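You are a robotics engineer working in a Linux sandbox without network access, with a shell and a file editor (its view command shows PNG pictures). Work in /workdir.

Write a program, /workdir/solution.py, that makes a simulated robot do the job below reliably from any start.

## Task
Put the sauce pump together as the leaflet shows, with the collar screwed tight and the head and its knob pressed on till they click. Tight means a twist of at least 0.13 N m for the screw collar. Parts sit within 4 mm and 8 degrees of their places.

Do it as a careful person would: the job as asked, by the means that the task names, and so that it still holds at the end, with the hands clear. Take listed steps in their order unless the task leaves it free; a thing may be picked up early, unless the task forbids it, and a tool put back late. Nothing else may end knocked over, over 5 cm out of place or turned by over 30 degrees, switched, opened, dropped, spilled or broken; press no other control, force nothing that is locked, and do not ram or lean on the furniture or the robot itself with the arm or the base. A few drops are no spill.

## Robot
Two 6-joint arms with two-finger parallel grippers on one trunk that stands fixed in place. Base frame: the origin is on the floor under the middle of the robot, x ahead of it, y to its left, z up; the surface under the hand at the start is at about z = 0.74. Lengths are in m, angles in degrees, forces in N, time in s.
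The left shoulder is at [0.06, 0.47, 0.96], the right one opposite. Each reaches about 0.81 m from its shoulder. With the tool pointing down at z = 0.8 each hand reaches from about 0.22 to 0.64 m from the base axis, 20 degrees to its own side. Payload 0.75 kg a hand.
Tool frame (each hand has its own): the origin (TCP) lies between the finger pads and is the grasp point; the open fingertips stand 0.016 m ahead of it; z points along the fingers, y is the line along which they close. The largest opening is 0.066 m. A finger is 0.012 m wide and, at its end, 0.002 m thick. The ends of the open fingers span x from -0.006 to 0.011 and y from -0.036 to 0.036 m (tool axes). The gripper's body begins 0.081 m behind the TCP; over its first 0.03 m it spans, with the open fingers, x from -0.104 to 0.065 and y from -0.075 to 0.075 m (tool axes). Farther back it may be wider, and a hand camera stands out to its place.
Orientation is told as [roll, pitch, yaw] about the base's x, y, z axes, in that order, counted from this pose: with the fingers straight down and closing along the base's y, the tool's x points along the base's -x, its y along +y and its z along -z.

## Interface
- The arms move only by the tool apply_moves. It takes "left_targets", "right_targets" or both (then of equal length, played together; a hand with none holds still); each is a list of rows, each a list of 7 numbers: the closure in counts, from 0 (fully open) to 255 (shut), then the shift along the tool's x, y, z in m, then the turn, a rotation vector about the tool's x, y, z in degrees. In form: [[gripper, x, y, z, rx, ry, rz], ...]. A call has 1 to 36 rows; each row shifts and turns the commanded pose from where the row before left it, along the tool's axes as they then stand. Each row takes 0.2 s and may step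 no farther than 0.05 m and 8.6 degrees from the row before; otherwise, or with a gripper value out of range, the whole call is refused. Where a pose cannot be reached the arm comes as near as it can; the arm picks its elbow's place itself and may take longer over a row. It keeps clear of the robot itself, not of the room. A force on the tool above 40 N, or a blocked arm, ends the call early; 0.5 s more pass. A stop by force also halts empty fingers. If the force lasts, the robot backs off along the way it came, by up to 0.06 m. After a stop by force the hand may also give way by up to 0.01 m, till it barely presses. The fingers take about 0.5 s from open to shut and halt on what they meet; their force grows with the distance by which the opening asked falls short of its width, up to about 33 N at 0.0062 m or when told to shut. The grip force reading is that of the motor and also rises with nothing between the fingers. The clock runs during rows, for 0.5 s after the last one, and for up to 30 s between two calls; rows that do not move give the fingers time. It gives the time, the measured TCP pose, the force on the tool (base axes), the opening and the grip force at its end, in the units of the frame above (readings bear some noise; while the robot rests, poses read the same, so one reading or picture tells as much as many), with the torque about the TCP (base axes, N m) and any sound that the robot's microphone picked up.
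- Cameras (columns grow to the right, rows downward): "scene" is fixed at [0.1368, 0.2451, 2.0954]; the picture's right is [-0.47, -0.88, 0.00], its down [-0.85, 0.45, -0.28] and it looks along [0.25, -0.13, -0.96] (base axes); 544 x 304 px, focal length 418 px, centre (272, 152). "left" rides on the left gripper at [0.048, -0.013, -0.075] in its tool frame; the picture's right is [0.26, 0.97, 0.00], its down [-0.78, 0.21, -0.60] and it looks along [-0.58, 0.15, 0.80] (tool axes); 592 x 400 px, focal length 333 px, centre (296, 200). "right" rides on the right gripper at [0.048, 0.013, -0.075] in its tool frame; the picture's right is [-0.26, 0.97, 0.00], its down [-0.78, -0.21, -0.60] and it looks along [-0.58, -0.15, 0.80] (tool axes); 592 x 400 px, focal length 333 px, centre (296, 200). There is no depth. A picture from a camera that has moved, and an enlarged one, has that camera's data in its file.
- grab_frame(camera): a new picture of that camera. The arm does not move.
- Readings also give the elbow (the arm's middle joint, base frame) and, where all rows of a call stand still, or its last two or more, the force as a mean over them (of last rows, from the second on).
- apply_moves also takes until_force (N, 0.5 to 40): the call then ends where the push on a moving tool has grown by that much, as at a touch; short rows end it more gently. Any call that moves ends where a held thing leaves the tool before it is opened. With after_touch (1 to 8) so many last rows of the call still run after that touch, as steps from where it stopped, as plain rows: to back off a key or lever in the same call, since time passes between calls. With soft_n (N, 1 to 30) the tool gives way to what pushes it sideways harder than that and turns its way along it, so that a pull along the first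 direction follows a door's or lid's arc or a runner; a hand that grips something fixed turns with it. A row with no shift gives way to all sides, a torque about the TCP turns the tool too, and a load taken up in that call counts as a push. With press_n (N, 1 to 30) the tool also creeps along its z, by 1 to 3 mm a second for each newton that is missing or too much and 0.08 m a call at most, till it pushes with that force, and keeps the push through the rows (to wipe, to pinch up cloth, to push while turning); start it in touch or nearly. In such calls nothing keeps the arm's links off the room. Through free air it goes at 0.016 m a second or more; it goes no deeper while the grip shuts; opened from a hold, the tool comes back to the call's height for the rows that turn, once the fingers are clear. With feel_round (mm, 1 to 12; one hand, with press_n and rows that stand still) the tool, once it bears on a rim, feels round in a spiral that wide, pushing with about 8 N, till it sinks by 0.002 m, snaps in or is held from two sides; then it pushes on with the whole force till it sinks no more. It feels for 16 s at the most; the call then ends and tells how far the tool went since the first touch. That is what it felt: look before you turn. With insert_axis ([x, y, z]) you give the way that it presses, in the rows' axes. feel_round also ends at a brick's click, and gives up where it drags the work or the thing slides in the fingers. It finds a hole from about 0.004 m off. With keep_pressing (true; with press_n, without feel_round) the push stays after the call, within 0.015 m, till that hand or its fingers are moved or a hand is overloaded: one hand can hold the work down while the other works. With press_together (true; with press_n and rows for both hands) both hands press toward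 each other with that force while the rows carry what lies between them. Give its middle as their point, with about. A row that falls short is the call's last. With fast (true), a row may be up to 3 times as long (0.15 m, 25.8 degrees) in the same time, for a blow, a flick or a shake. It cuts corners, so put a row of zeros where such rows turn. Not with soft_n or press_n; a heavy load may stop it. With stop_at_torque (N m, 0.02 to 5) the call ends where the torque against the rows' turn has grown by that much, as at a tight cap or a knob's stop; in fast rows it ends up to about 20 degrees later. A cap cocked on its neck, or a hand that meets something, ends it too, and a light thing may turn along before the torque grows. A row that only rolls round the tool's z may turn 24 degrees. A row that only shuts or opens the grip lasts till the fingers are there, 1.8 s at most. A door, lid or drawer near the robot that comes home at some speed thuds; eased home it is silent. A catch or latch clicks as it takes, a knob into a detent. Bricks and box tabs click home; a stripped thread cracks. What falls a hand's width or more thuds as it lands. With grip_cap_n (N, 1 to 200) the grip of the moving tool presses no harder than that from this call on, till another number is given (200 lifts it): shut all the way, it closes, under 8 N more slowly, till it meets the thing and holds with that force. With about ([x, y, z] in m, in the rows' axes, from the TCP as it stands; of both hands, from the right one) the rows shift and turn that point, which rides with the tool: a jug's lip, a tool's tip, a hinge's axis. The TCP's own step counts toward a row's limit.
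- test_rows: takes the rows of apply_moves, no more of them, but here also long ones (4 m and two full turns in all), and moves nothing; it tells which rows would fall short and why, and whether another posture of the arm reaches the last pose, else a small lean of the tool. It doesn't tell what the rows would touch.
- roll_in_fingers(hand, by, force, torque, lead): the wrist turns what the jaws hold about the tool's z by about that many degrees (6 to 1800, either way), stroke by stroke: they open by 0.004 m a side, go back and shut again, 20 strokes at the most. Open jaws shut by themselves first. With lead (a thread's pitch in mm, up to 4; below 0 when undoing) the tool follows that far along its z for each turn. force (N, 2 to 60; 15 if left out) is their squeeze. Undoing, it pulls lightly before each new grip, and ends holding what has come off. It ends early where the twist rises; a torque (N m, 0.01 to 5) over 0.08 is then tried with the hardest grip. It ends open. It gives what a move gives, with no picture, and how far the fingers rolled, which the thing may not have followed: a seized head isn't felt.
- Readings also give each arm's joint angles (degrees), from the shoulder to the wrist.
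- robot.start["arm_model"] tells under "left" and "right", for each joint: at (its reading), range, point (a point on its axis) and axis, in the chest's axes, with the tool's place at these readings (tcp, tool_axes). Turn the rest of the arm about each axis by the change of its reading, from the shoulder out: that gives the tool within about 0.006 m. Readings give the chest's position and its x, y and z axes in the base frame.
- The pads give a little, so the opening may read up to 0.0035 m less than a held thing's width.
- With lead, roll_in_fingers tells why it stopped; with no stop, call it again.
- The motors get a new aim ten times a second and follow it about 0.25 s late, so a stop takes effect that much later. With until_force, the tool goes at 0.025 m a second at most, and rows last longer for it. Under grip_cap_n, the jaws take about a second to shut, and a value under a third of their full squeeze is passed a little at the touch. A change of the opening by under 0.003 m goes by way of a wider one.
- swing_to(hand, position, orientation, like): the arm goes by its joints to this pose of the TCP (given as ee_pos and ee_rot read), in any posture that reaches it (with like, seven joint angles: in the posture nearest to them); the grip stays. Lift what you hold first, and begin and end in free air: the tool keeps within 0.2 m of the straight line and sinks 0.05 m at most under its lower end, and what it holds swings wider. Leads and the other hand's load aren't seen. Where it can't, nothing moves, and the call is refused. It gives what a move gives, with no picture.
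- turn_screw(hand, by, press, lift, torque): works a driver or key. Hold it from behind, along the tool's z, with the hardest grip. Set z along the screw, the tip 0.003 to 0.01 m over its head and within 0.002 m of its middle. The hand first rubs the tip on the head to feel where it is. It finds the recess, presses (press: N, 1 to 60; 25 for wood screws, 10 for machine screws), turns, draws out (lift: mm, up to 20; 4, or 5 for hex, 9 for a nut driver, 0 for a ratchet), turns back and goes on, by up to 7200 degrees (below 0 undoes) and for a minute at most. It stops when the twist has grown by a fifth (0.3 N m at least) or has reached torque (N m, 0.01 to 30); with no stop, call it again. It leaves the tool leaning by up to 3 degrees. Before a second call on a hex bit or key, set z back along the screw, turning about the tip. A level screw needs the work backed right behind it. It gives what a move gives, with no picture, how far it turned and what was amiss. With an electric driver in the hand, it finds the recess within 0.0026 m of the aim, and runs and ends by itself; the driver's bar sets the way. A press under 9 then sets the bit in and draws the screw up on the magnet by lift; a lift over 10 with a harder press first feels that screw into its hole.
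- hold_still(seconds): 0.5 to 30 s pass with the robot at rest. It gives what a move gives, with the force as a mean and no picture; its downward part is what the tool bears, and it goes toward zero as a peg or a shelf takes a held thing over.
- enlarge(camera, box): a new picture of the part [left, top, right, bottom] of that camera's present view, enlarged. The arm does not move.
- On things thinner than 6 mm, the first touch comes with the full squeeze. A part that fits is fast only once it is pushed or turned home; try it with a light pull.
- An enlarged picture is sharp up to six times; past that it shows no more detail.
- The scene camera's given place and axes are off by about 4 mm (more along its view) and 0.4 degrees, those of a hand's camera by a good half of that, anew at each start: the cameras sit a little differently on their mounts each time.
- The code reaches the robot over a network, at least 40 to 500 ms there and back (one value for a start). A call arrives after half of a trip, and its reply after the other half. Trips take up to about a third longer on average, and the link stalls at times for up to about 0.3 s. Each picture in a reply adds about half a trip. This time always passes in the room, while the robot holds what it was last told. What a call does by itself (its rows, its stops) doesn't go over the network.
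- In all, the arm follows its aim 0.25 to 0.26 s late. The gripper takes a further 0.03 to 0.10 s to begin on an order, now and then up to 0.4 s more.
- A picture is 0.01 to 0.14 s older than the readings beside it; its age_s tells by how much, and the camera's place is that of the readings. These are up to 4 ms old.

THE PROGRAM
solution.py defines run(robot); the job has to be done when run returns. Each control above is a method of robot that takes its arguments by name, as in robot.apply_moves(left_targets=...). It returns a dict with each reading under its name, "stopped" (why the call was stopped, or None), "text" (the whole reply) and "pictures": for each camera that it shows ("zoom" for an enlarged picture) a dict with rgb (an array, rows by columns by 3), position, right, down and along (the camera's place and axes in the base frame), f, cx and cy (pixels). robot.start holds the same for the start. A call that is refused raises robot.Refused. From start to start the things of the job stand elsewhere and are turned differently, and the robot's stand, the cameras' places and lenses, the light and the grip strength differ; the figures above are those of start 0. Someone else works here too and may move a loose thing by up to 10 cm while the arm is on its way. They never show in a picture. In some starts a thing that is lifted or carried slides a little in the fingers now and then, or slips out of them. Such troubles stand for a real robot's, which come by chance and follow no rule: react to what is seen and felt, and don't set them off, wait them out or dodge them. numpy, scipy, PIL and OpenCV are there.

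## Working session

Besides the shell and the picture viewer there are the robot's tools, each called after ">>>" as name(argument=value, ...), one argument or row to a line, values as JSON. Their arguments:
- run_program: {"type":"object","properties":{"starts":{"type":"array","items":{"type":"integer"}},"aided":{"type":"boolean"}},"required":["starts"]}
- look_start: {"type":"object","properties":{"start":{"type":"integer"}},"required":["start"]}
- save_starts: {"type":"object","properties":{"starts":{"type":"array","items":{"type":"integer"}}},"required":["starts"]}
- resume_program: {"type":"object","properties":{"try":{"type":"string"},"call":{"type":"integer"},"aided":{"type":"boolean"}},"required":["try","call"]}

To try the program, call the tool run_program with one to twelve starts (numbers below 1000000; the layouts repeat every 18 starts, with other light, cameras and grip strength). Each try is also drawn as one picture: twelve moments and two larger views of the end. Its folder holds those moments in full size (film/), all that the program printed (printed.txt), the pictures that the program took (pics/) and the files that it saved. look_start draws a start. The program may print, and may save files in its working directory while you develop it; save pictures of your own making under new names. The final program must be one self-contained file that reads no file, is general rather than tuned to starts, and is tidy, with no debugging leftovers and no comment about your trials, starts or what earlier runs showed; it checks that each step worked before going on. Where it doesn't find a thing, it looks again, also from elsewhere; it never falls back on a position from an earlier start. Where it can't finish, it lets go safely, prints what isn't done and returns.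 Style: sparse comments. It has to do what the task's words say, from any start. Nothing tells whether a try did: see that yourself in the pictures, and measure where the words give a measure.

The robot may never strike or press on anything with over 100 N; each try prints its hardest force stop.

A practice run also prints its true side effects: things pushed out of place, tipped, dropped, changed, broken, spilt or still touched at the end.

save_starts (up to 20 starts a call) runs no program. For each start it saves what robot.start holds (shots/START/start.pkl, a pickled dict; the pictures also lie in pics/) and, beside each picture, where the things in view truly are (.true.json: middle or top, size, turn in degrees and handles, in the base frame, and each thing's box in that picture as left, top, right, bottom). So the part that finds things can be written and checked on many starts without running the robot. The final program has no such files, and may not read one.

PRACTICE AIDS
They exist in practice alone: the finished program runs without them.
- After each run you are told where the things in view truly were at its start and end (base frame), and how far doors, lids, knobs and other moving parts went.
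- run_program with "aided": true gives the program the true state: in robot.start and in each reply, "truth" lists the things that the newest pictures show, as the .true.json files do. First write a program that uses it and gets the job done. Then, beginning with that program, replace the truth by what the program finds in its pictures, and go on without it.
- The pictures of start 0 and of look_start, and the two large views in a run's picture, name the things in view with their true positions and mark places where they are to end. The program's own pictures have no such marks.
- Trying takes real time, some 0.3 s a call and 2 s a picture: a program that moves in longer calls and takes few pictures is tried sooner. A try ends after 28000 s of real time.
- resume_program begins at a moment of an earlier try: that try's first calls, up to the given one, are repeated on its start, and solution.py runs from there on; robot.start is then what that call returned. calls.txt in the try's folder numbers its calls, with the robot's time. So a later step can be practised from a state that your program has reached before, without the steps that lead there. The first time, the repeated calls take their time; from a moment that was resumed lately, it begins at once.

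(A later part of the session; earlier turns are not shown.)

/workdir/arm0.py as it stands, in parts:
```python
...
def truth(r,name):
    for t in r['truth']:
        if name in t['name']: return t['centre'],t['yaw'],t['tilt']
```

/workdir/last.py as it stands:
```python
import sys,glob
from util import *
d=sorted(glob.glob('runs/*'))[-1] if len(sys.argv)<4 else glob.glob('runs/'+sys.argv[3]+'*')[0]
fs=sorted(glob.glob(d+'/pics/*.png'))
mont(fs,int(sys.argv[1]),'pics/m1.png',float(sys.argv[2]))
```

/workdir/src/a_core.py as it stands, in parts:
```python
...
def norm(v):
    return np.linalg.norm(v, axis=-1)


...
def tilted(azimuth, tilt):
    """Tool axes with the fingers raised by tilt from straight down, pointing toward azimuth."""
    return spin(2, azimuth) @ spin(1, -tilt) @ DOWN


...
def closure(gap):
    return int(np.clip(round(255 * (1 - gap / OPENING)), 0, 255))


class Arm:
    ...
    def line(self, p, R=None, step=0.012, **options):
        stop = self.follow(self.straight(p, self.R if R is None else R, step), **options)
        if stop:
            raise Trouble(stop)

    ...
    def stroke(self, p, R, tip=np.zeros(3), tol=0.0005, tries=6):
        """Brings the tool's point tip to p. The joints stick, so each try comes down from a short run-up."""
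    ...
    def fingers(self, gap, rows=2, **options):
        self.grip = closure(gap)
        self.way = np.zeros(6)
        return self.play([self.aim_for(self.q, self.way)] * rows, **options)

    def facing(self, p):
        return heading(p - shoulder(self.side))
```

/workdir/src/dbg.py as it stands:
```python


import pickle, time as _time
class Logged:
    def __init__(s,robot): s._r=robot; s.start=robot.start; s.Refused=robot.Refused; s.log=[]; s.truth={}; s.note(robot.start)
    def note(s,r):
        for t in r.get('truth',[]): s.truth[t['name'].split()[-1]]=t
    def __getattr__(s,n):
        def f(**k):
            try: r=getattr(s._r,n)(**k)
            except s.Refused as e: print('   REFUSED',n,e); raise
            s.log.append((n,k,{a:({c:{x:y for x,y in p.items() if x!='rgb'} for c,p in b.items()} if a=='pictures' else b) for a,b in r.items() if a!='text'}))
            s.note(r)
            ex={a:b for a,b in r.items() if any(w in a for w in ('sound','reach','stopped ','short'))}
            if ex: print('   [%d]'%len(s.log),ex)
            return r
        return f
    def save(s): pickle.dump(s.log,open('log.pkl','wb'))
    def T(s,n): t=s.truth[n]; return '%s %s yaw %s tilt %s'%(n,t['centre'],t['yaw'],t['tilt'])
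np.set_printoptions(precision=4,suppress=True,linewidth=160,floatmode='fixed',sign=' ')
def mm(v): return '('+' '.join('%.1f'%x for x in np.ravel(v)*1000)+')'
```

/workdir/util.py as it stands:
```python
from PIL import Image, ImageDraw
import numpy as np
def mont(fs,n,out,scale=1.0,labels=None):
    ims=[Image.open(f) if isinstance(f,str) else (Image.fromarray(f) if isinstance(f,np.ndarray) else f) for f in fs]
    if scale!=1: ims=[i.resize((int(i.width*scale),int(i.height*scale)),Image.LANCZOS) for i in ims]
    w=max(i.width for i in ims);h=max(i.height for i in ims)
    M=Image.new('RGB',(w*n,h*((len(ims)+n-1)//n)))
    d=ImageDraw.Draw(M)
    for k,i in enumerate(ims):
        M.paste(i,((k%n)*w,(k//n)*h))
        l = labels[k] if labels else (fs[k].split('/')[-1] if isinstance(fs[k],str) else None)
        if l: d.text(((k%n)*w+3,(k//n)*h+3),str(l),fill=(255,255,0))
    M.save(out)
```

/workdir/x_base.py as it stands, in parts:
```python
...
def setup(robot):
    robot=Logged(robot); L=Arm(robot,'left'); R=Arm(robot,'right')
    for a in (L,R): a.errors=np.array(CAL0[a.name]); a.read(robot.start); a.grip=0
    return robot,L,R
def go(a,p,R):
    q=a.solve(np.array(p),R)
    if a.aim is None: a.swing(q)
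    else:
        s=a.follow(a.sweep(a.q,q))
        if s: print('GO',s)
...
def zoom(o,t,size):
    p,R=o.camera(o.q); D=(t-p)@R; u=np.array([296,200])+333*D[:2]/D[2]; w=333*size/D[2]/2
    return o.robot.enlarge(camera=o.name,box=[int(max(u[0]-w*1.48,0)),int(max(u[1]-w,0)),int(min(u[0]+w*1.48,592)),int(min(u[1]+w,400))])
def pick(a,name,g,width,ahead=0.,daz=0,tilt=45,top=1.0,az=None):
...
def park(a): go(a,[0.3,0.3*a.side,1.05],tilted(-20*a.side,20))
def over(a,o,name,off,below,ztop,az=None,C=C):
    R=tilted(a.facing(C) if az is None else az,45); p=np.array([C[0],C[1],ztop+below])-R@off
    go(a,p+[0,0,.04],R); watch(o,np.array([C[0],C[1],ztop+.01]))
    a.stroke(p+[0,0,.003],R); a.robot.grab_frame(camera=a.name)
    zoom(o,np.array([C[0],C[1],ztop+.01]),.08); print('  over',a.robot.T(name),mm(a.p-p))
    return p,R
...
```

>>> resume_program(
  try="010_start0",
  call=94,
  aided=true,
)

```text
start 0: the program ran to its end; ended at 229 s after 41 calls; force stops 0; side effects: none; picture: runs/012_start0/film.png
truly, at the start (base frame, m): pump barrel middle [0.628, -0.06, 0.806], turned 132.0 degrees; valve ball middle [0.549, 0.345, 0.758], turned -34.0 degrees; pump spring middle [0.343, 0.125, 0.77], turned -33.0 degrees; pump plunger middle [0.535, 0.25, 0.8], turned -90.0 degrees; screw collar middle [0.525, 0.169, 0.771], turned -20.0 degrees; pump head middle [0.507, -0.213, 0.768], turned -5.0 degrees; push knob middle [0.353, 0.001, 0.75], turned 101.0 degrees; sauce crock middle [0.505, 0.01, 0.804], turned -90.0 degrees; green prep board middle [0.535, 0.01, 0.749], turned -90.0 degrees; brown drumette middle [0.47, -0.438, 0.758], turned -176.0 degrees
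truly, at the end (base frame, m): pump barrel middle [0.506, 0.009, 0.822], turned 150.0 degrees; pump plunger middle [0.506, 0.008, 0.888], turned -76.0 degrees; screw collar middle [0.527, 0.168, 0.771], turned -20.0 degrees; pump head middle [0.508, -0.214, 0.768], turned -5.0 degrees; push knob middle [0.353, 0.001, 0.75], turned 101.0 degrees; brown drumette middle [0.47, -0.438, 0.758], turned -176.0 degrees; yellow drumette middle [0.47, -0.499, 0.759], turned -2.0 degrees; oblong dish middle [0.47, -0.5, 0.746], turned 180.0 degrees; red drumette middle [0.47, -0.562, 0.758], turned 176.0 degrees; sauce crock middle [0.507, 0.01, 0.804], turned -90.0 degrees
```

```bash
cd /workdir && python3 last.py 3 0.9
```

```text
(no output)
```

View /workdir/pics/m1.png

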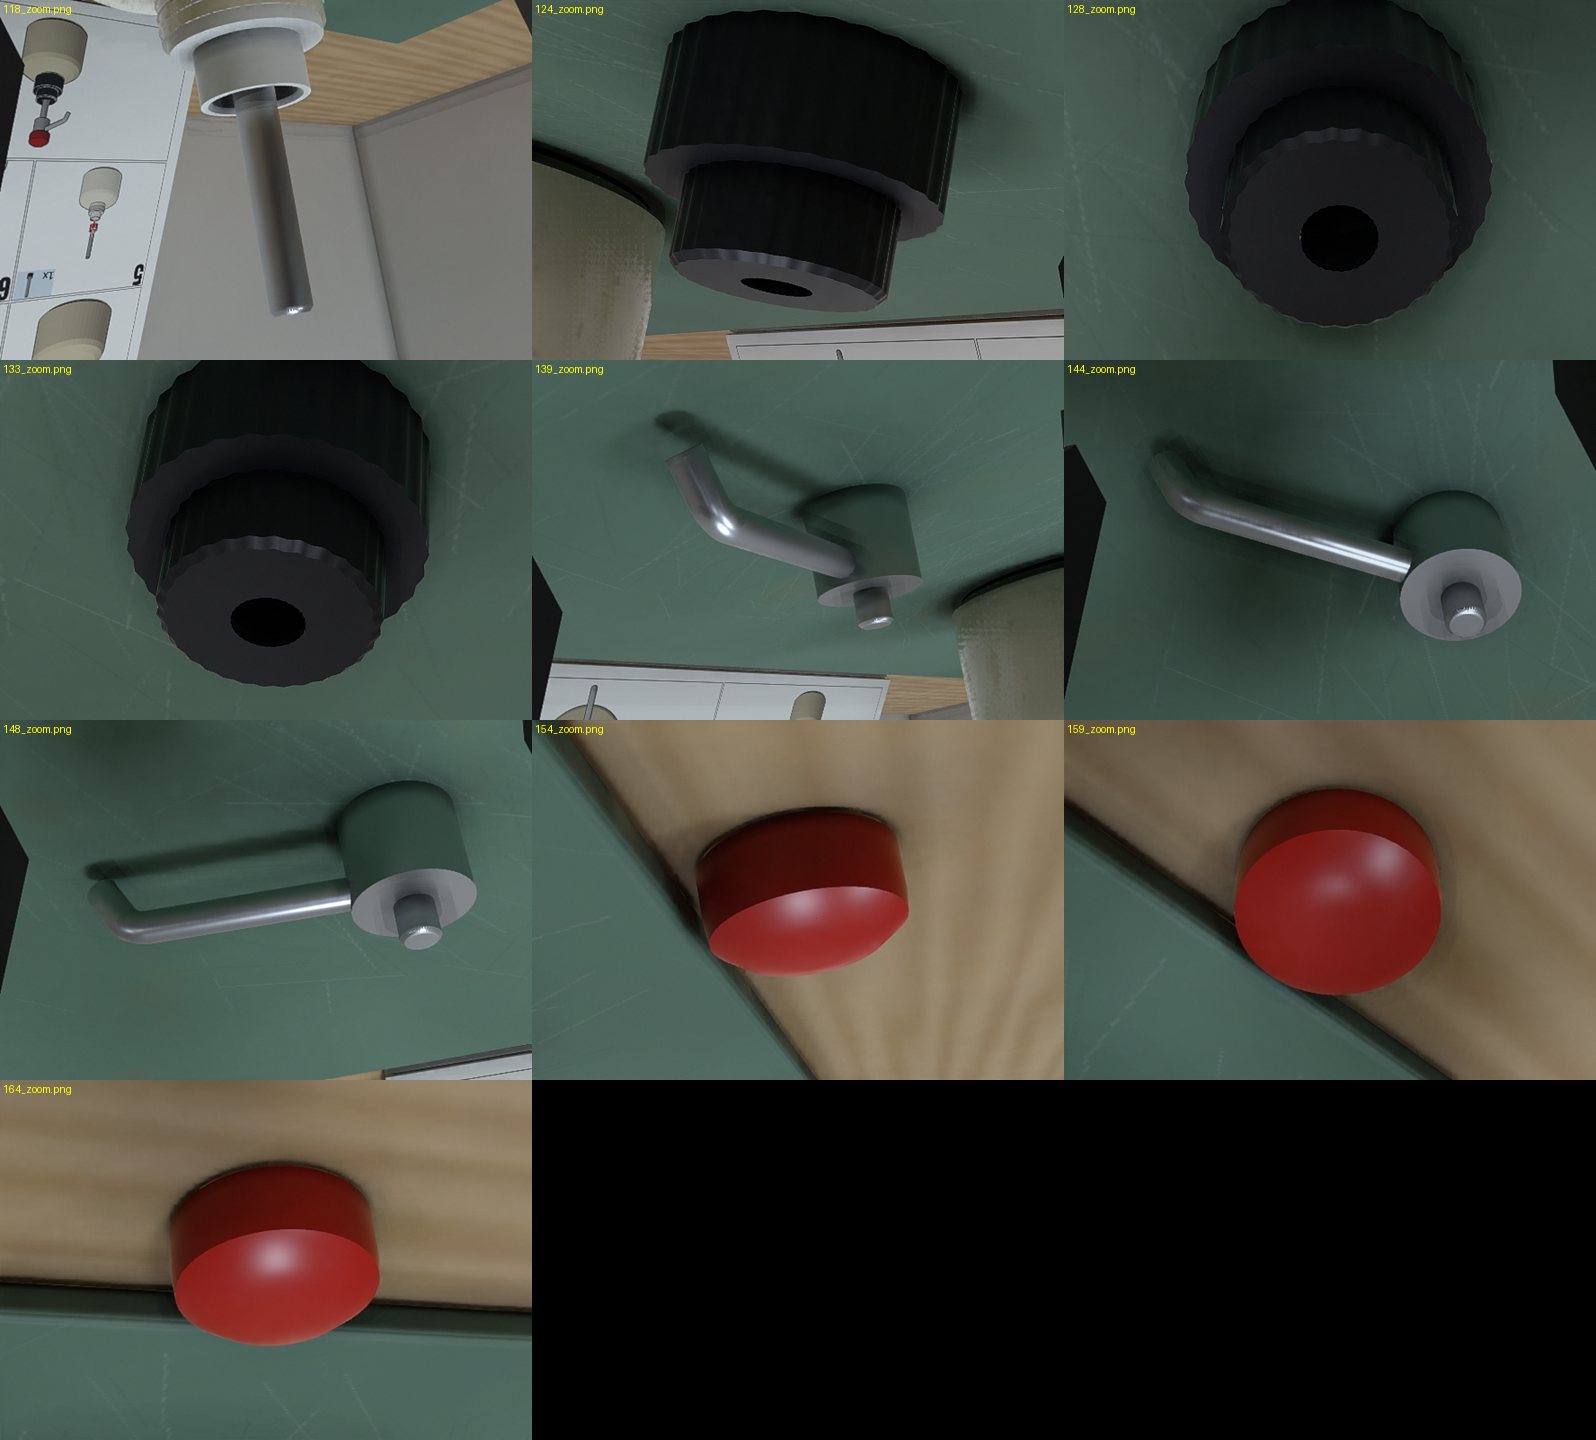

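```bash
cd /workdir && cat > x3.py <<'E'
def run(robot):
    robot,L,R=setup(robot)
    try:
        park(L); park(R)
        off=pick(L,'collar',np.array([.527,.168,.788]),.042,.006,daz=-25,top=1.03)
        C1=np.array([.506,.008,.75])
        p,Rr=over(L,R,'collar',off,.038,.938,None,C1)
        for d in (.03,.045,.06,.075,.085,.095):
            L.line(p-[0,0,d],Rr,step=.005); zoom(R,np.array([C1[0],C1[1],.9]),.13)
            print(d,mm(L.p-p),L.reply['left_wrist_force'],L.gap,robot.T('collar'),robot.T('plunger'))
        print(len(robot.log))
    finally: robot.save()
E
cat src/a_core.py src/dbg.py x_base.py x3.py > solution.py
```

```text
(no output)
```

>>> resume_program(
  try="010_start0",
  call=94,
  aided=true,
)

```text
start 0: the program ran to its end; ended at 197 s after 28 calls; force stops 0; side effects: pp plunger is still touched; picture: runs/013_start0/film.png
truly, at the start (base frame, m): pump barrel middle [0.628, -0.06, 0.806], turned 132.0 degrees; valve ball middle [0.549, 0.345, 0.758], turned -34.0 degrees; pump spring middle [0.343, 0.125, 0.77], turned -33.0 degrees; pump plunger middle [0.535, 0.25, 0.8], turned -90.0 degrees; screw collar middle [0.525, 0.169, 0.771], turned -20.0 degrees; pump head middle [0.507, -0.213, 0.768], turned -5.0 degrees; push knob middle [0.353, 0.001, 0.75], turned 101.0 degrees; sauce crock middle [0.505, 0.01, 0.804], turned -90.0 degrees; green prep board middle [0.535, 0.01, 0.749], turned -90.0 degrees; brown drumette middle [0.47, -0.438, 0.758], turned -176.0 degrees
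truly, at the end (base frame, m): pump barrel middle [0.505, 0.01, 0.823], turned 150.0 degrees; pump plunger middle [0.511, 0.004, 0.889], turned -77.0 degrees; screw collar middle [0.493, 0.232, 0.771], turned -140.0 degrees; pump head middle [0.508, -0.214, 0.768], turned -5.0 degrees; push knob middle [0.353, 0.001, 0.75], turned 101.0 degrees; sauce crock middle [0.507, 0.009, 0.804], turned -90.0 degrees; green prep board middle [0.536, 0.009, 0.749], turned -90.0 degrees; leaflet middle [0.818, -0.001, 0.873], turned -91.0 degrees; brown drumette middle [0.47, -0.438, 0.758], turned -176.0 degrees
collar at (-0.2 0.5 0.0) [  24.8192   39.5697   97.7788   84.6558   24.3834 -106.7466]
  gap 0.0 (-0.1 0.4 -0.1)
  lifted collar [0.493, 0.232, 0.771] yaw -140.0 tilt 0 [ 0.5268  0.1688  1.0226] 0.0
  over collar [0.493, 0.232, 0.771] yaw -140.0 tilt 0 (-0.5 -0.0 3.5)
0.03 (0.1 -0.8 -27.6) [1.7, -0.4, 3.8] 0.0 collar [0.493, 0.232, 0.771] yaw -140.0 tilt 0 plunger [0.506, 0.008, 0.888] yaw -76.0 tilt 0
0.045 (2.8 -3.6 -28.0) [1.8, -2.4, 11.4] 0.0 collar [0.493, 0.232, 0.771] yaw -140.0 tilt 0 plunger [0.507, 0.007, 0.888] yaw -76.0 tilt 3
0.06 (4.9 -4.8 -28.1) [2.3, -1.4, 16.7] 0.0 collar [0.493, 0.232, 0.771] yaw -140.0 tilt 0 plunger [0.508, 0.006, 0.889] yaw -76.0 tilt 5
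0.075 (7.0 -6.5 -28.6) [-3.2, 2.5, 20.4] 0.0 collar [0.493, 0.232, 0.771] yaw -140.0 tilt 0 plunger [0.509, 0.006, 0.889] yaw -77.0 tilt 7
0.085 (8.0 -7.7 -28.8) [-0.5, 0.3, 25.3] 0.0 collar [0.493, 0.232, 0.771] yaw -140.0 tilt 0 plunger [0.51, 0.005, 0.889] yaw -77.0 tilt 8
0.095 (9.0 -8.9 -29.3) [-1.9, 1.0, 28.7] 0.0 collar [0.493, 0.232, 0.771] yaw -140.0 tilt 0 plunger [0.51, 0.004, 0.889] yaw -77.0 tilt 9
28
```

```bash
cd /workdir && python3 last.py 4 0.7
```

```text
(no output)
```

View /workdir/pics/m1.png

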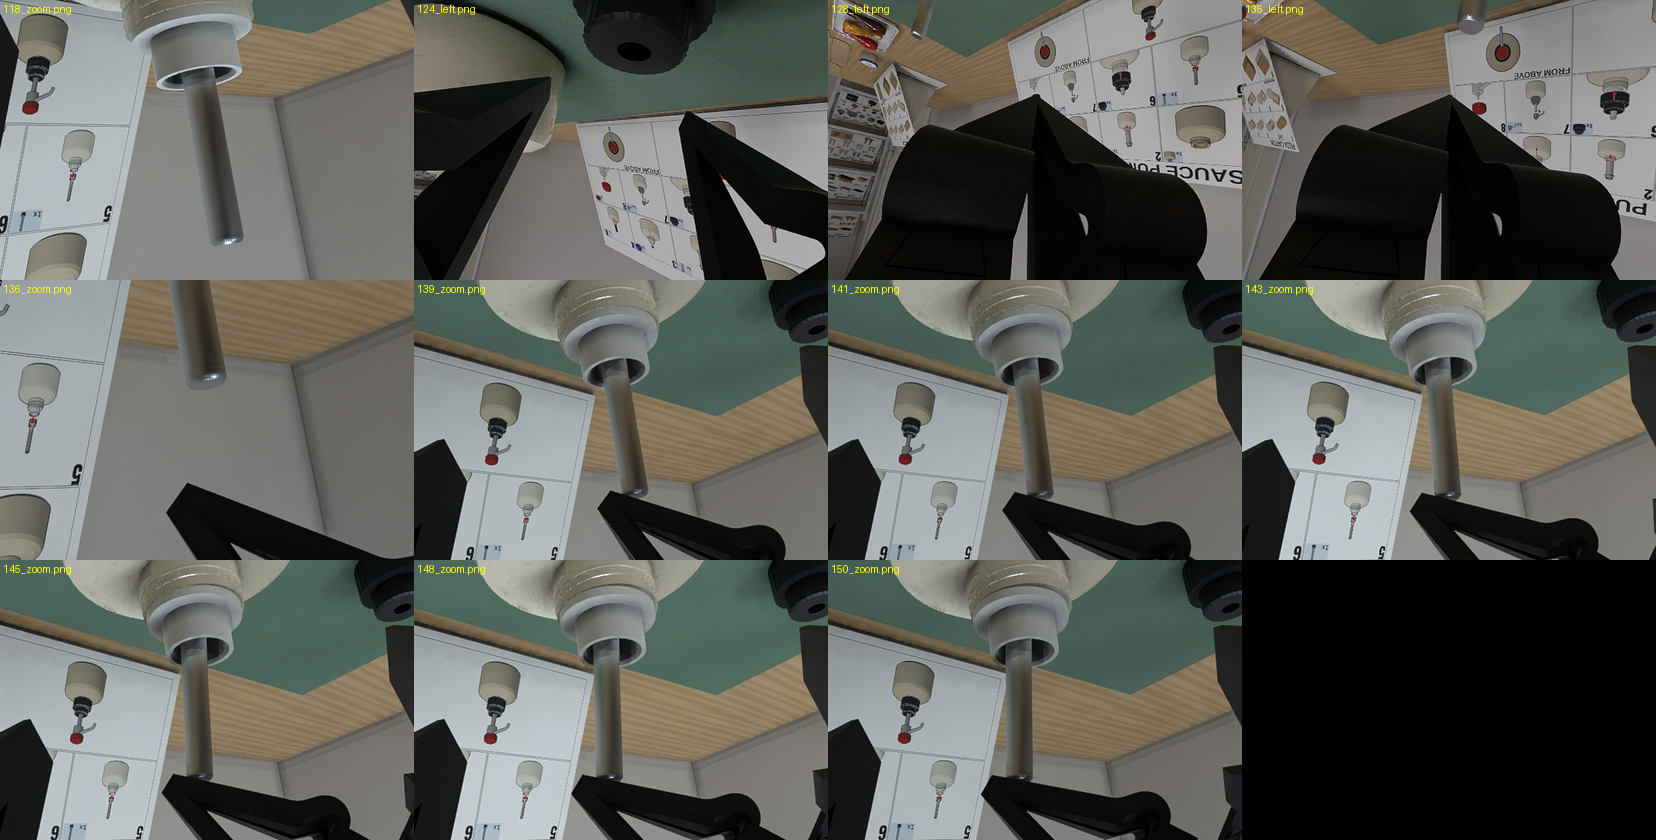

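```bash
cd /workdir && cat >> x_base.py <<'E'
def pick2(a,name,dz,width,ahead=0.,daz=0,tilt=45,top=1.0,az=None,fn=None):
    a.grip=closure(width+.02)
    for k in range(4):
        a.robot.grab_frame(camera='scene')
        t=a.robot.truth[name]; c=np.array(t['centre']); g=c+[0,0,dz] if fn is None else fn(t)
        R=tilted(a.facing(g)+daz if az is None else az,tilt); p=g-R[:,2]*ahead
        go(a,p+[0,0,.13]-R[:,2]*.02,R)
        a.line(p+[0,0,.04]-R[:,2]*.02,R); a.robot.grab_frame(camera=a.name)
        if norm(np.array(a.robot.truth[name]['centre'])-c)<.003: break
        print('moved',a.robot.T(name)); a.line(a.p+[0,0,.1])
    a.line(p+[0,0,.015],R)
    a.stroke(p+[0,0,.000],R,tol=.0008)
    print(name,'at',mm(a.p-p),a.q); a.fingers(0,5); print('  gap',a.gap,mm(a.p-p))
    off=a.R.T@(g-a.p)
    a.line(np.array([a.p[0],a.p[1],top]),R,step=.02); a.robot.grab_frame(camera=a.name); print('  lifted',a.robot.T(name),a.p+a.R@off,a.gap)
    return off
E
sed -i "s/off=pick(L,'collar',np.array(\[.527,.168,.788\]),/off=pick2(L,'collar',.017,/" x3.py
cat src/a_core.py src/dbg.py x_base.py x3.py > solution.py
```

```text
(no output)
```

>>> resume_program(
  try="010_start0",
  call=94,
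  aided=true,
)

```text
start 0: the program crashed; ended at 169 s after 10 calls; force stops 0; side effects: none; picture: runs/014_start0/film.png
truly, at the start (base frame, m): pump barrel middle [0.628, -0.06, 0.806], turned 132.0 degrees; valve ball middle [0.549, 0.345, 0.758], turned -34.0 degrees; pump spring middle [0.343, 0.125, 0.77], turned -33.0 degrees; pump plunger middle [0.535, 0.25, 0.8], turned -90.0 degrees; screw collar middle [0.525, 0.169, 0.771], turned -20.0 degrees; pump head middle [0.507, -0.213, 0.768], turned -5.0 degrees; push knob middle [0.353, 0.001, 0.75], turned 101.0 degrees; sauce crock middle [0.505, 0.01, 0.804], turned -90.0 degrees; green prep board middle [0.535, 0.01, 0.749], turned -90.0 degrees; brown drumette middle [0.47, -0.438, 0.758], turned -176.0 degrees
truly, at the end (base frame, m): pump barrel middle [0.506, 0.009, 0.822], turned 150.0 degrees; pump plunger middle [0.506, 0.008, 0.888], turned -76.0 degrees; screw collar middle [0.555, 0.157, 0.771], turned -173.0 degrees; pump head middle [0.508, -0.214, 0.768], turned -5.0 degrees; push knob middle [0.353, 0.001, 0.75], turned 101.0 degrees; sauce crock middle [0.507, 0.01, 0.804], turned -90.0 degrees; green prep board middle [0.536, 0.009, 0.749], turned -90.0 degrees; leaflet middle [0.818, -0.001, 0.873], turned -91.0 degrees; brown drumette middle [0.47, -0.438, 0.758], turned -176.0 degrees; yellow drumette middle [0.47, -0.499, 0.759], turned -2.0 degrees; oblong dish middle [0.47, -0.5, 0.746], turned 180.0 degrees; red drumette middle [0.47, -0.562, 0.758], turned 176.0 degrees
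collar at (0.6 0.1 0.8) [  24.8937   39.5345   97.5800   84.0295   24.2036 -106.0920]
  gap 0.0386 (0.6 -0.4 0.8)
   [10] {'stopped in row 9 (left hand)': 'the held thing left the tool; the commanded pose is now the measured one'}
Traceback (most recent call last):
  File "solution.py", line 342, in run
    off=pick2(L,'collar',.017,.042,.006,daz=-25,top=1.03)
  File "solution.py", line 336, in pick2
    a.line(np.array([a.p[0],a.p[1],top]),R,step=.02); a.robot.grab_frame(camera=a.name); print('  lifted',a.robot.T(name),a.p+a.R@off,a.gap)
    ~~~~~~^^^^^^^^^^^^^^^^^^^^^^^^^^^^^^^^^^^^^^^^^^
  File "solution.py", line 218, in line
    raise Trouble(stop)
<run_path>.Trouble: stopped in row 9 (left hand): the held thing left the tool; the commanded pose is now the measured one
```

```bash
cd /workdir && python3 last.py 4 0.7
```

```text
(no output)
```

View /workdir/pics/m1.png

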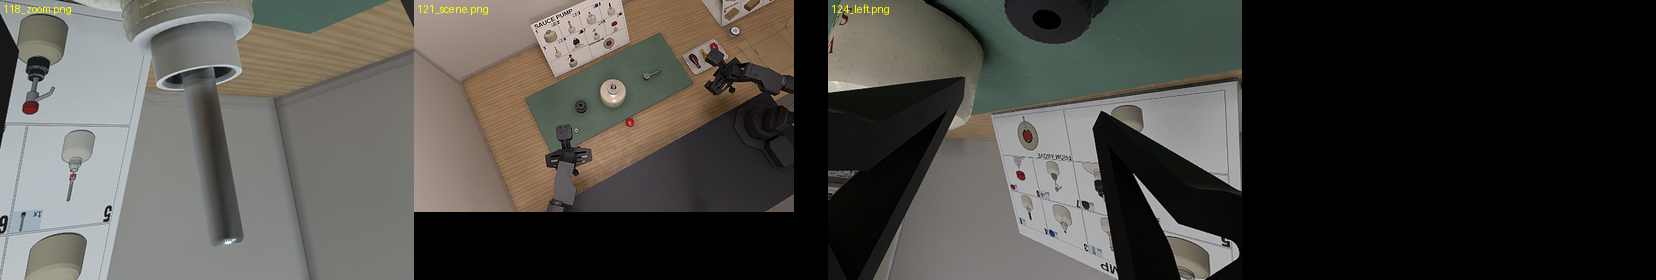

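>>> resume_program(
  try="010_start0",
  call=94,
  aided=true,
)

```text
start 0: the program ran to its end; ended at 200 s after 31 calls; force stops 0; side effects: pp plunger is still touched; picture: runs/015_start0/film.png
truly, at the start (base frame, m): pump barrel middle [0.628, -0.06, 0.806], turned 132.0 degrees; valve ball middle [0.549, 0.345, 0.758], turned -34.0 degrees; pump spring middle [0.343, 0.125, 0.77], turned -33.0 degrees; pump plunger middle [0.535, 0.25, 0.8], turned -90.0 degrees; screw collar middle [0.525, 0.169, 0.771], turned -20.0 degrees; pump head middle [0.507, -0.213, 0.768], turned -5.0 degrees; push knob middle [0.353, 0.001, 0.75], turned 101.0 degrees; sauce crock middle [0.505, 0.01, 0.804], turned -90.0 degrees; green prep board middle [0.535, 0.01, 0.749], turned -90.0 degrees; brown drumette middle [0.47, -0.438, 0.758], turned -176.0 degrees
truly, at the end (base frame, m): pump barrel middle [0.505, 0.009, 0.823], turned 150.0 degrees; pump plunger middle [0.51, 0.005, 0.889], turned -76.0 degrees; screw collar middle [0.506, 0.201, 0.771], turned -67.0 degrees; pump head middle [0.508, -0.214, 0.768], turned -5.0 degrees; push knob middle [0.353, 0.001, 0.75], turned 101.0 degrees; sauce crock middle [0.507, 0.009, 0.804], turned -90.0 degrees; green prep board middle [0.536, 0.009, 0.749], turned -90.0 degrees; leaflet middle [0.818, -0.001, 0.873], turned -91.0 degrees; brown drumette middle [0.47, -0.438, 0.758], turned -176.0 degrees
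collar at (-0.7 0.2 -0.0) [  24.9093   39.5265   97.8263   84.4968   24.2652 -106.6045]
  gap 0.0 (-0.2 -0.1 0.4)
  lifted collar [0.506, 0.201, 0.771] yaw -67.0 tilt 0 [ 0.5274  0.1683  1.0213] 0.0
  over collar [0.506, 0.201, 0.771] yaw -67.0 tilt 0 (0.0 0.4 1.6)
0.03 (-0.0 -0.1 -28.1) [0.5, -0.6, 3.5] 0.0 collar [0.506, 0.201, 0.771] yaw -67.0 tilt 0 plunger [0.506, 0.008, 0.888] yaw -76.0 tilt 0
0.045 (1.7 -3.4 -28.5) [0.8, -0.7, 10.1] 0.0 collar [0.506, 0.201, 0.771] yaw -67.0 tilt 0 plunger [0.507, 0.007, 0.888] yaw -76.0 tilt 3
0.06 (4.9 -4.6 -28.9) [0.2, -0.2, 16.4] 0.0 collar [0.506, 0.201, 0.771] yaw -67.0 tilt 0 plunger [0.508, 0.006, 0.889] yaw -76.0 tilt 5
0.075 (7.3 -5.5 -29.3) [-3.5, 3.9, 20.2] 0.0 collar [0.506, 0.201, 0.771] yaw -67.0 tilt 0 plunger [0.509, 0.006, 0.889] yaw -76.0 tilt 6
0.085 (7.7 -6.8 -29.5) [-1.1, 1.9, 25.0] 0.0 collar [0.506, 0.201, 0.771] yaw -67.0 tilt 0 plunger [0.51, 0.005, 0.889] yaw -76.0 tilt 7
0.095 (8.3 -7.6 -29.7) [-5.5, 5.0, 28.2] 0.0 collar [0.506, 0.201, 0.771] yaw -67.0 tilt 0 plunger [0.51, 0.005, 0.889] yaw -76.0 tilt 8
31
```

```bash
cd /workdir && python3 last.py 4 0.7
```

```text
(no output)
```

View /workdir/pics/m1.png

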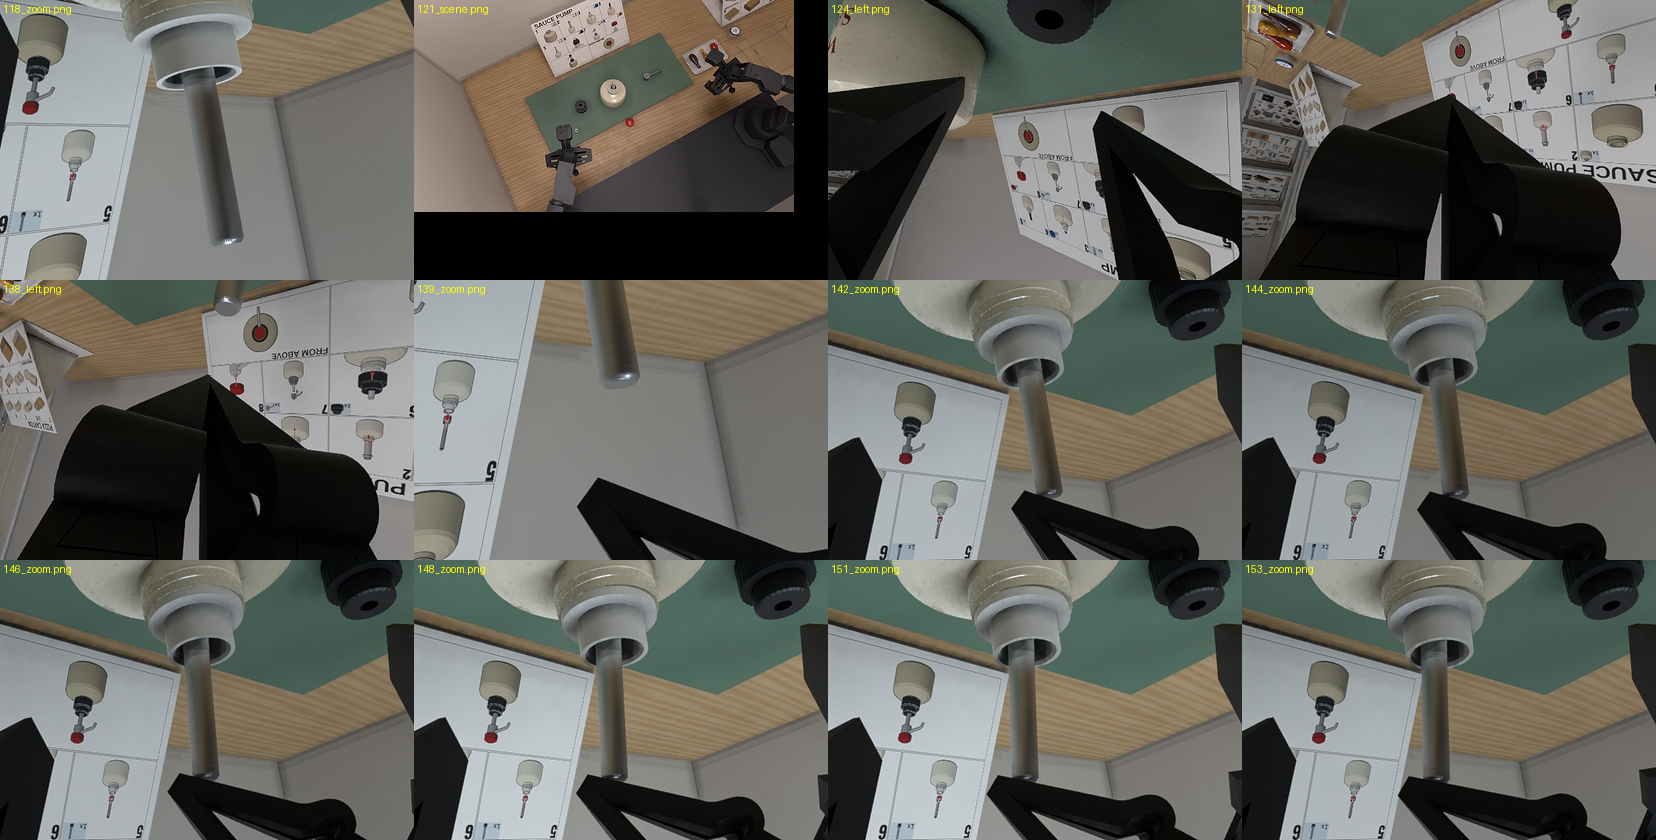

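```bash
cd /workdir && cat > x3b.py <<'E'
def run(robot):
    robot,L,R=setup(robot)
    try:
        park(L); park(R); a=L
        g=np.array([.527,.168,.788]); Rr=tilted(a.facing(g)-25,45); p=g-Rr[:,2]*.006
        a.grip=0
        go(a,p+[0,0,.13]-Rr[:,2]*.02,Rr); a.line(p+[0,0,.015],Rr); a.stroke(p,Rr,tol=.0008)
        Ro=tilted(75,40); t=g; go(R,np.array([.38,-.02,.95]),Ro); go(R,np.array([.41,.03,.85]),Ro)
        for gap in (.066,.05,.044,.041,.038,.034,0):
            a.fingers(gap,3); robot.grab_frame(camera='left'); zoom(R,g,.09); print(gap,a.gap,a.reply['left_gripper_force'],mm(a.p-p),robot.T('collar'))
    finally: robot.save()
E
cat src/a_core.py src/dbg.py x_base.py x3b.py > solution.py
```

```text
(no output)
```

>>> resume_program(
  try="010_start0",
  call=94,
  aided=true,
)

```text
start 0: the program ran to its end; ended at 182 s after 28 calls; force stops 0; side effects: pp collar is still touched; picture: runs/016_start0/film.png
truly, at the start (base frame, m): pump barrel middle [0.628, -0.06, 0.806], turned 132.0 degrees; valve ball middle [0.549, 0.345, 0.758], turned -34.0 degrees; pump spring middle [0.343, 0.125, 0.77], turned -33.0 degrees; pump plunger middle [0.535, 0.25, 0.8], turned -90.0 degrees; screw collar middle [0.525, 0.169, 0.771], turned -20.0 degrees; pump head middle [0.507, -0.213, 0.768], turned -5.0 degrees; push knob middle [0.353, 0.001, 0.75], turned 101.0 degrees; sauce crock middle [0.505, 0.01, 0.804], turned -90.0 degrees; green prep board middle [0.535, 0.01, 0.749], turned -90.0 degrees; brown drumette middle [0.47, -0.438, 0.758], turned -176.0 degrees
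truly, at the end (base frame, m): pump barrel middle [0.506, 0.009, 0.822], turned 150.0 degrees; pump plunger middle [0.506, 0.008, 0.888], turned -76.0 degrees; screw collar middle [0.523, 0.177, 0.771], turned -15.0 degrees; pump head middle [0.508, -0.214, 0.768], turned -5.0 degrees; push knob middle [0.353, 0.001, 0.75], turned 101.0 degrees; sauce crock middle [0.507, 0.01, 0.804], turned -90.0 degrees; green prep board middle [0.536, 0.009, 0.749], turned -90.0 degrees; leaflet middle [0.818, -0.001, 0.873], turned -91.0 degrees
0.066 0.0662 0.1 (0.8 -0.6 0.0) collar [0.527, 0.168, 0.771] yaw -20.0 tilt 0
0.05 0.0499 0.0 (0.7 -0.5 0.1) collar [0.526, 0.171, 0.771] yaw -19.0 tilt 0
0.044 0.0438 0.0 (1.4 -1.0 1.0) collar [0.523, 0.177, 0.771] yaw -15.0 tilt 0
0.041 0.041 0.0 (1.3 -1.0 0.9) collar [0.523, 0.177, 0.771] yaw -15.0 tilt 0
0.038 0.0382 0.1 (2.0 -1.4 1.7) collar [0.523, 0.177, 0.771] yaw -15.0 tilt 0
0.034 0.0362 10.0 (1.9 -1.5 1.5) collar [0.523, 0.177, 0.771] yaw -15.0 tilt 0
0 0.0353 31.5 (1.8 -1.4 1.5) collar [0.523, 0.177, 0.771] yaw -15.0 tilt 0
```

```bash
cd /workdir && python3 last.py 4 0.7
```

```text
(no output)
```

View /workdir/pics/m1.png

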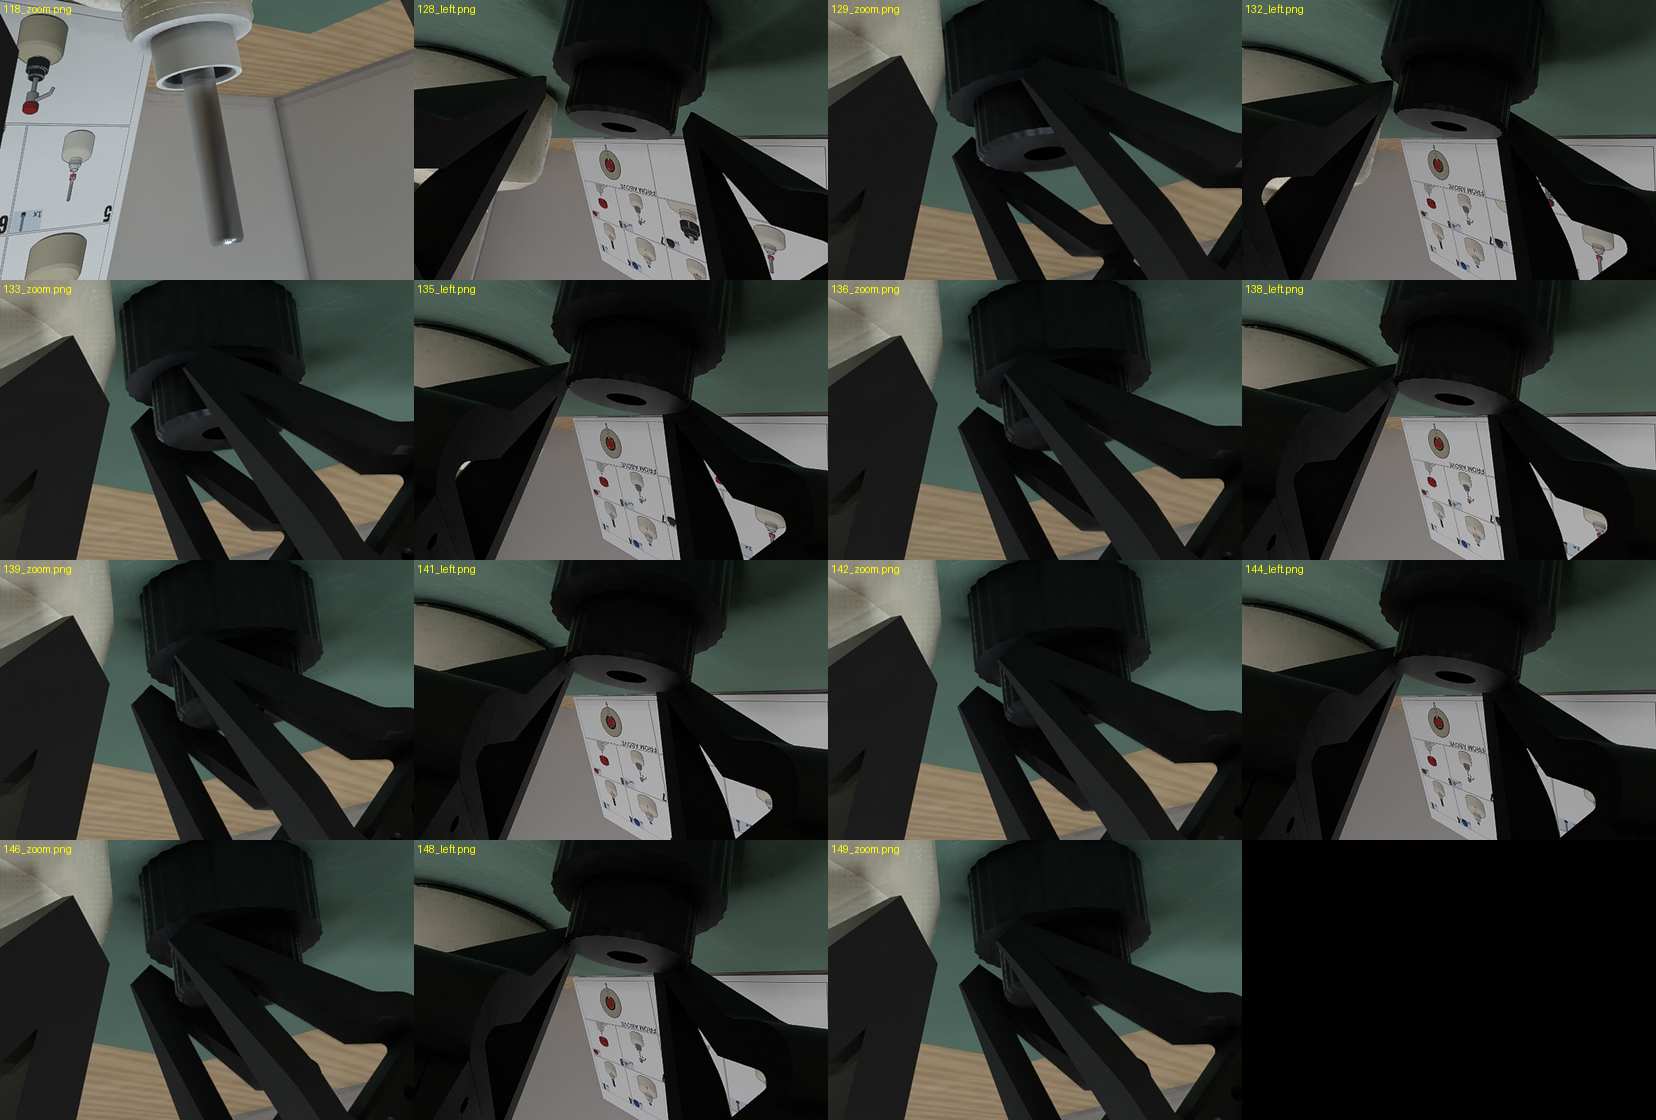

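```bash
cd /workdir && cat > x3.py <<'E'
def run(robot):
    robot,L,R=setup(robot)
    try:
        park(L); park(R)
        off=pick2(L,'collar',-.002,.058,.004,daz=-25,top=1.03)
        assert L.gap>.05
        C1=np.array([.506,.008,.75])
        p,Rr=over(L,R,'collar',off,.019,.938,None,C1)
        for d in (.03,.045,.06,.075,.085,.095):
            L.line(p-[0,0,d],Rr,step=.005); zoom(R,np.array([C1[0],C1[1],.9]),.13)
            print(d,mm(L.p-p),L.reply['left_wrist_force'],L.gap,robot.T('collar'),robot.T('plunger'),len(robot.log))
            if (L.p-p)[2]+d>.012: break
        print(len(robot.log))
    finally: robot.save()
E
cat src/a_core.py src/dbg.py x_base.py x3.py > solution.py
```

```text
(no output)
```

>>> resume_program(
  try="010_start0",
  call=94,
  aided=true,
)

```text
start 0: the program ran to its end; ended at 189 s after 29 calls; force stops 0; side effects: pp collar is still touched; picture: runs/017_start0/film.png
truly, at the start (base frame, m): pump barrel middle [0.628, -0.06, 0.806], turned 132.0 degrees; valve ball middle [0.549, 0.345, 0.758], turned -34.0 degrees; pump spring middle [0.343, 0.125, 0.77], turned -33.0 degrees; pump plunger middle [0.535, 0.25, 0.8], turned -90.0 degrees; screw collar middle [0.525, 0.169, 0.771], turned -20.0 degrees; pump head middle [0.507, -0.213, 0.768], turned -5.0 degrees; push knob middle [0.353, 0.001, 0.75], turned 101.0 degrees; sauce crock middle [0.505, 0.01, 0.804], turned -90.0 degrees; green prep board middle [0.535, 0.01, 0.749], turned -90.0 degrees; brown drumette middle [0.47, -0.438, 0.758], turned -176.0 degrees
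truly, at the end (base frame, m): pump plunger middle [0.506, 0.009, 0.888], turned -75.0 degrees; screw collar middle [0.507, 0.009, 0.871], turned -10.0 degrees; pump head middle [0.508, -0.214, 0.768], turned -5.0 degrees; push knob middle [0.353, 0.001, 0.75], turned 101.0 degrees; sauce crock middle [0.507, 0.009, 0.804], turned -90.0 degrees; green prep board middle [0.536, 0.009, 0.749], turned -90.0 degrees; leaflet middle [0.818, -0.001, 0.873], turned -91.0 degrees; brown drumette middle [0.47, -0.438, 0.758], turned -176.0 degrees
collar at (-0.7 -0.1 -0.6) [  24.9986   42.6676   96.9001   89.6788   24.1827 -112.0419]
  gap 0.0536 (-0.5 -0.0 -0.4)
  lifted collar [0.525, 0.17, 1.027] yaw -22.0 tilt 0 [ 0.5268  0.1683  1.0236] 0.0536
  over collar [0.504, 0.009, 0.962] yaw -11.0 tilt 0 (-0.1 -0.3 3.9)
0.03 (-0.7 -0.1 -31.3) [1.2, -0.6, 0.8] 0.0536 collar [0.503, 0.009, 0.927] yaw -11.0 tilt 0 plunger [0.506, 0.008, 0.888] yaw -76.0 tilt 0 19
0.045 (-0.8 -1.1 -44.9) [0.7, -2.2, 1.8] 0.0536 collar [0.503, 0.008, 0.914] yaw -11.0 tilt 0 plunger [0.505, 0.008, 0.888] yaw -75.0 tilt 1 21
0.06 (-0.7 -1.2 -60.1) [0.4, -0.6, 2.0] 0.0536 collar [0.503, 0.008, 0.898] yaw -11.0 tilt 0 plunger [0.505, 0.008, 0.888] yaw -75.0 tilt 1 23
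0.075 (0.6 0.2 -75.7) [0.9, -0.9, 2.1] 0.0536 collar [0.504, 0.009, 0.883] yaw -10.0 tilt 1 plunger [0.505, 0.009, 0.888] yaw -75.0 tilt 0 25
0.085 (1.0 -0.8 -80.3) [0.5, -0.4, 4.8] 0.0536 collar [0.505, 0.009, 0.878] yaw -11.0 tilt 1 plunger [0.506, 0.008, 0.888] yaw -75.0 tilt 0 27
0.095 (3.1 0.2 -88.0) [-3.2, 6.1, 8.9] 0.0536 collar [0.507, 0.009, 0.871] yaw -10.0 tilt 0 plunger [0.506, 0.009, 0.888] yaw -75.0 tilt 0 29
29
```

```bash
cd /workdir && python3 last.py 4 0.7
```

```text
(no output)
```

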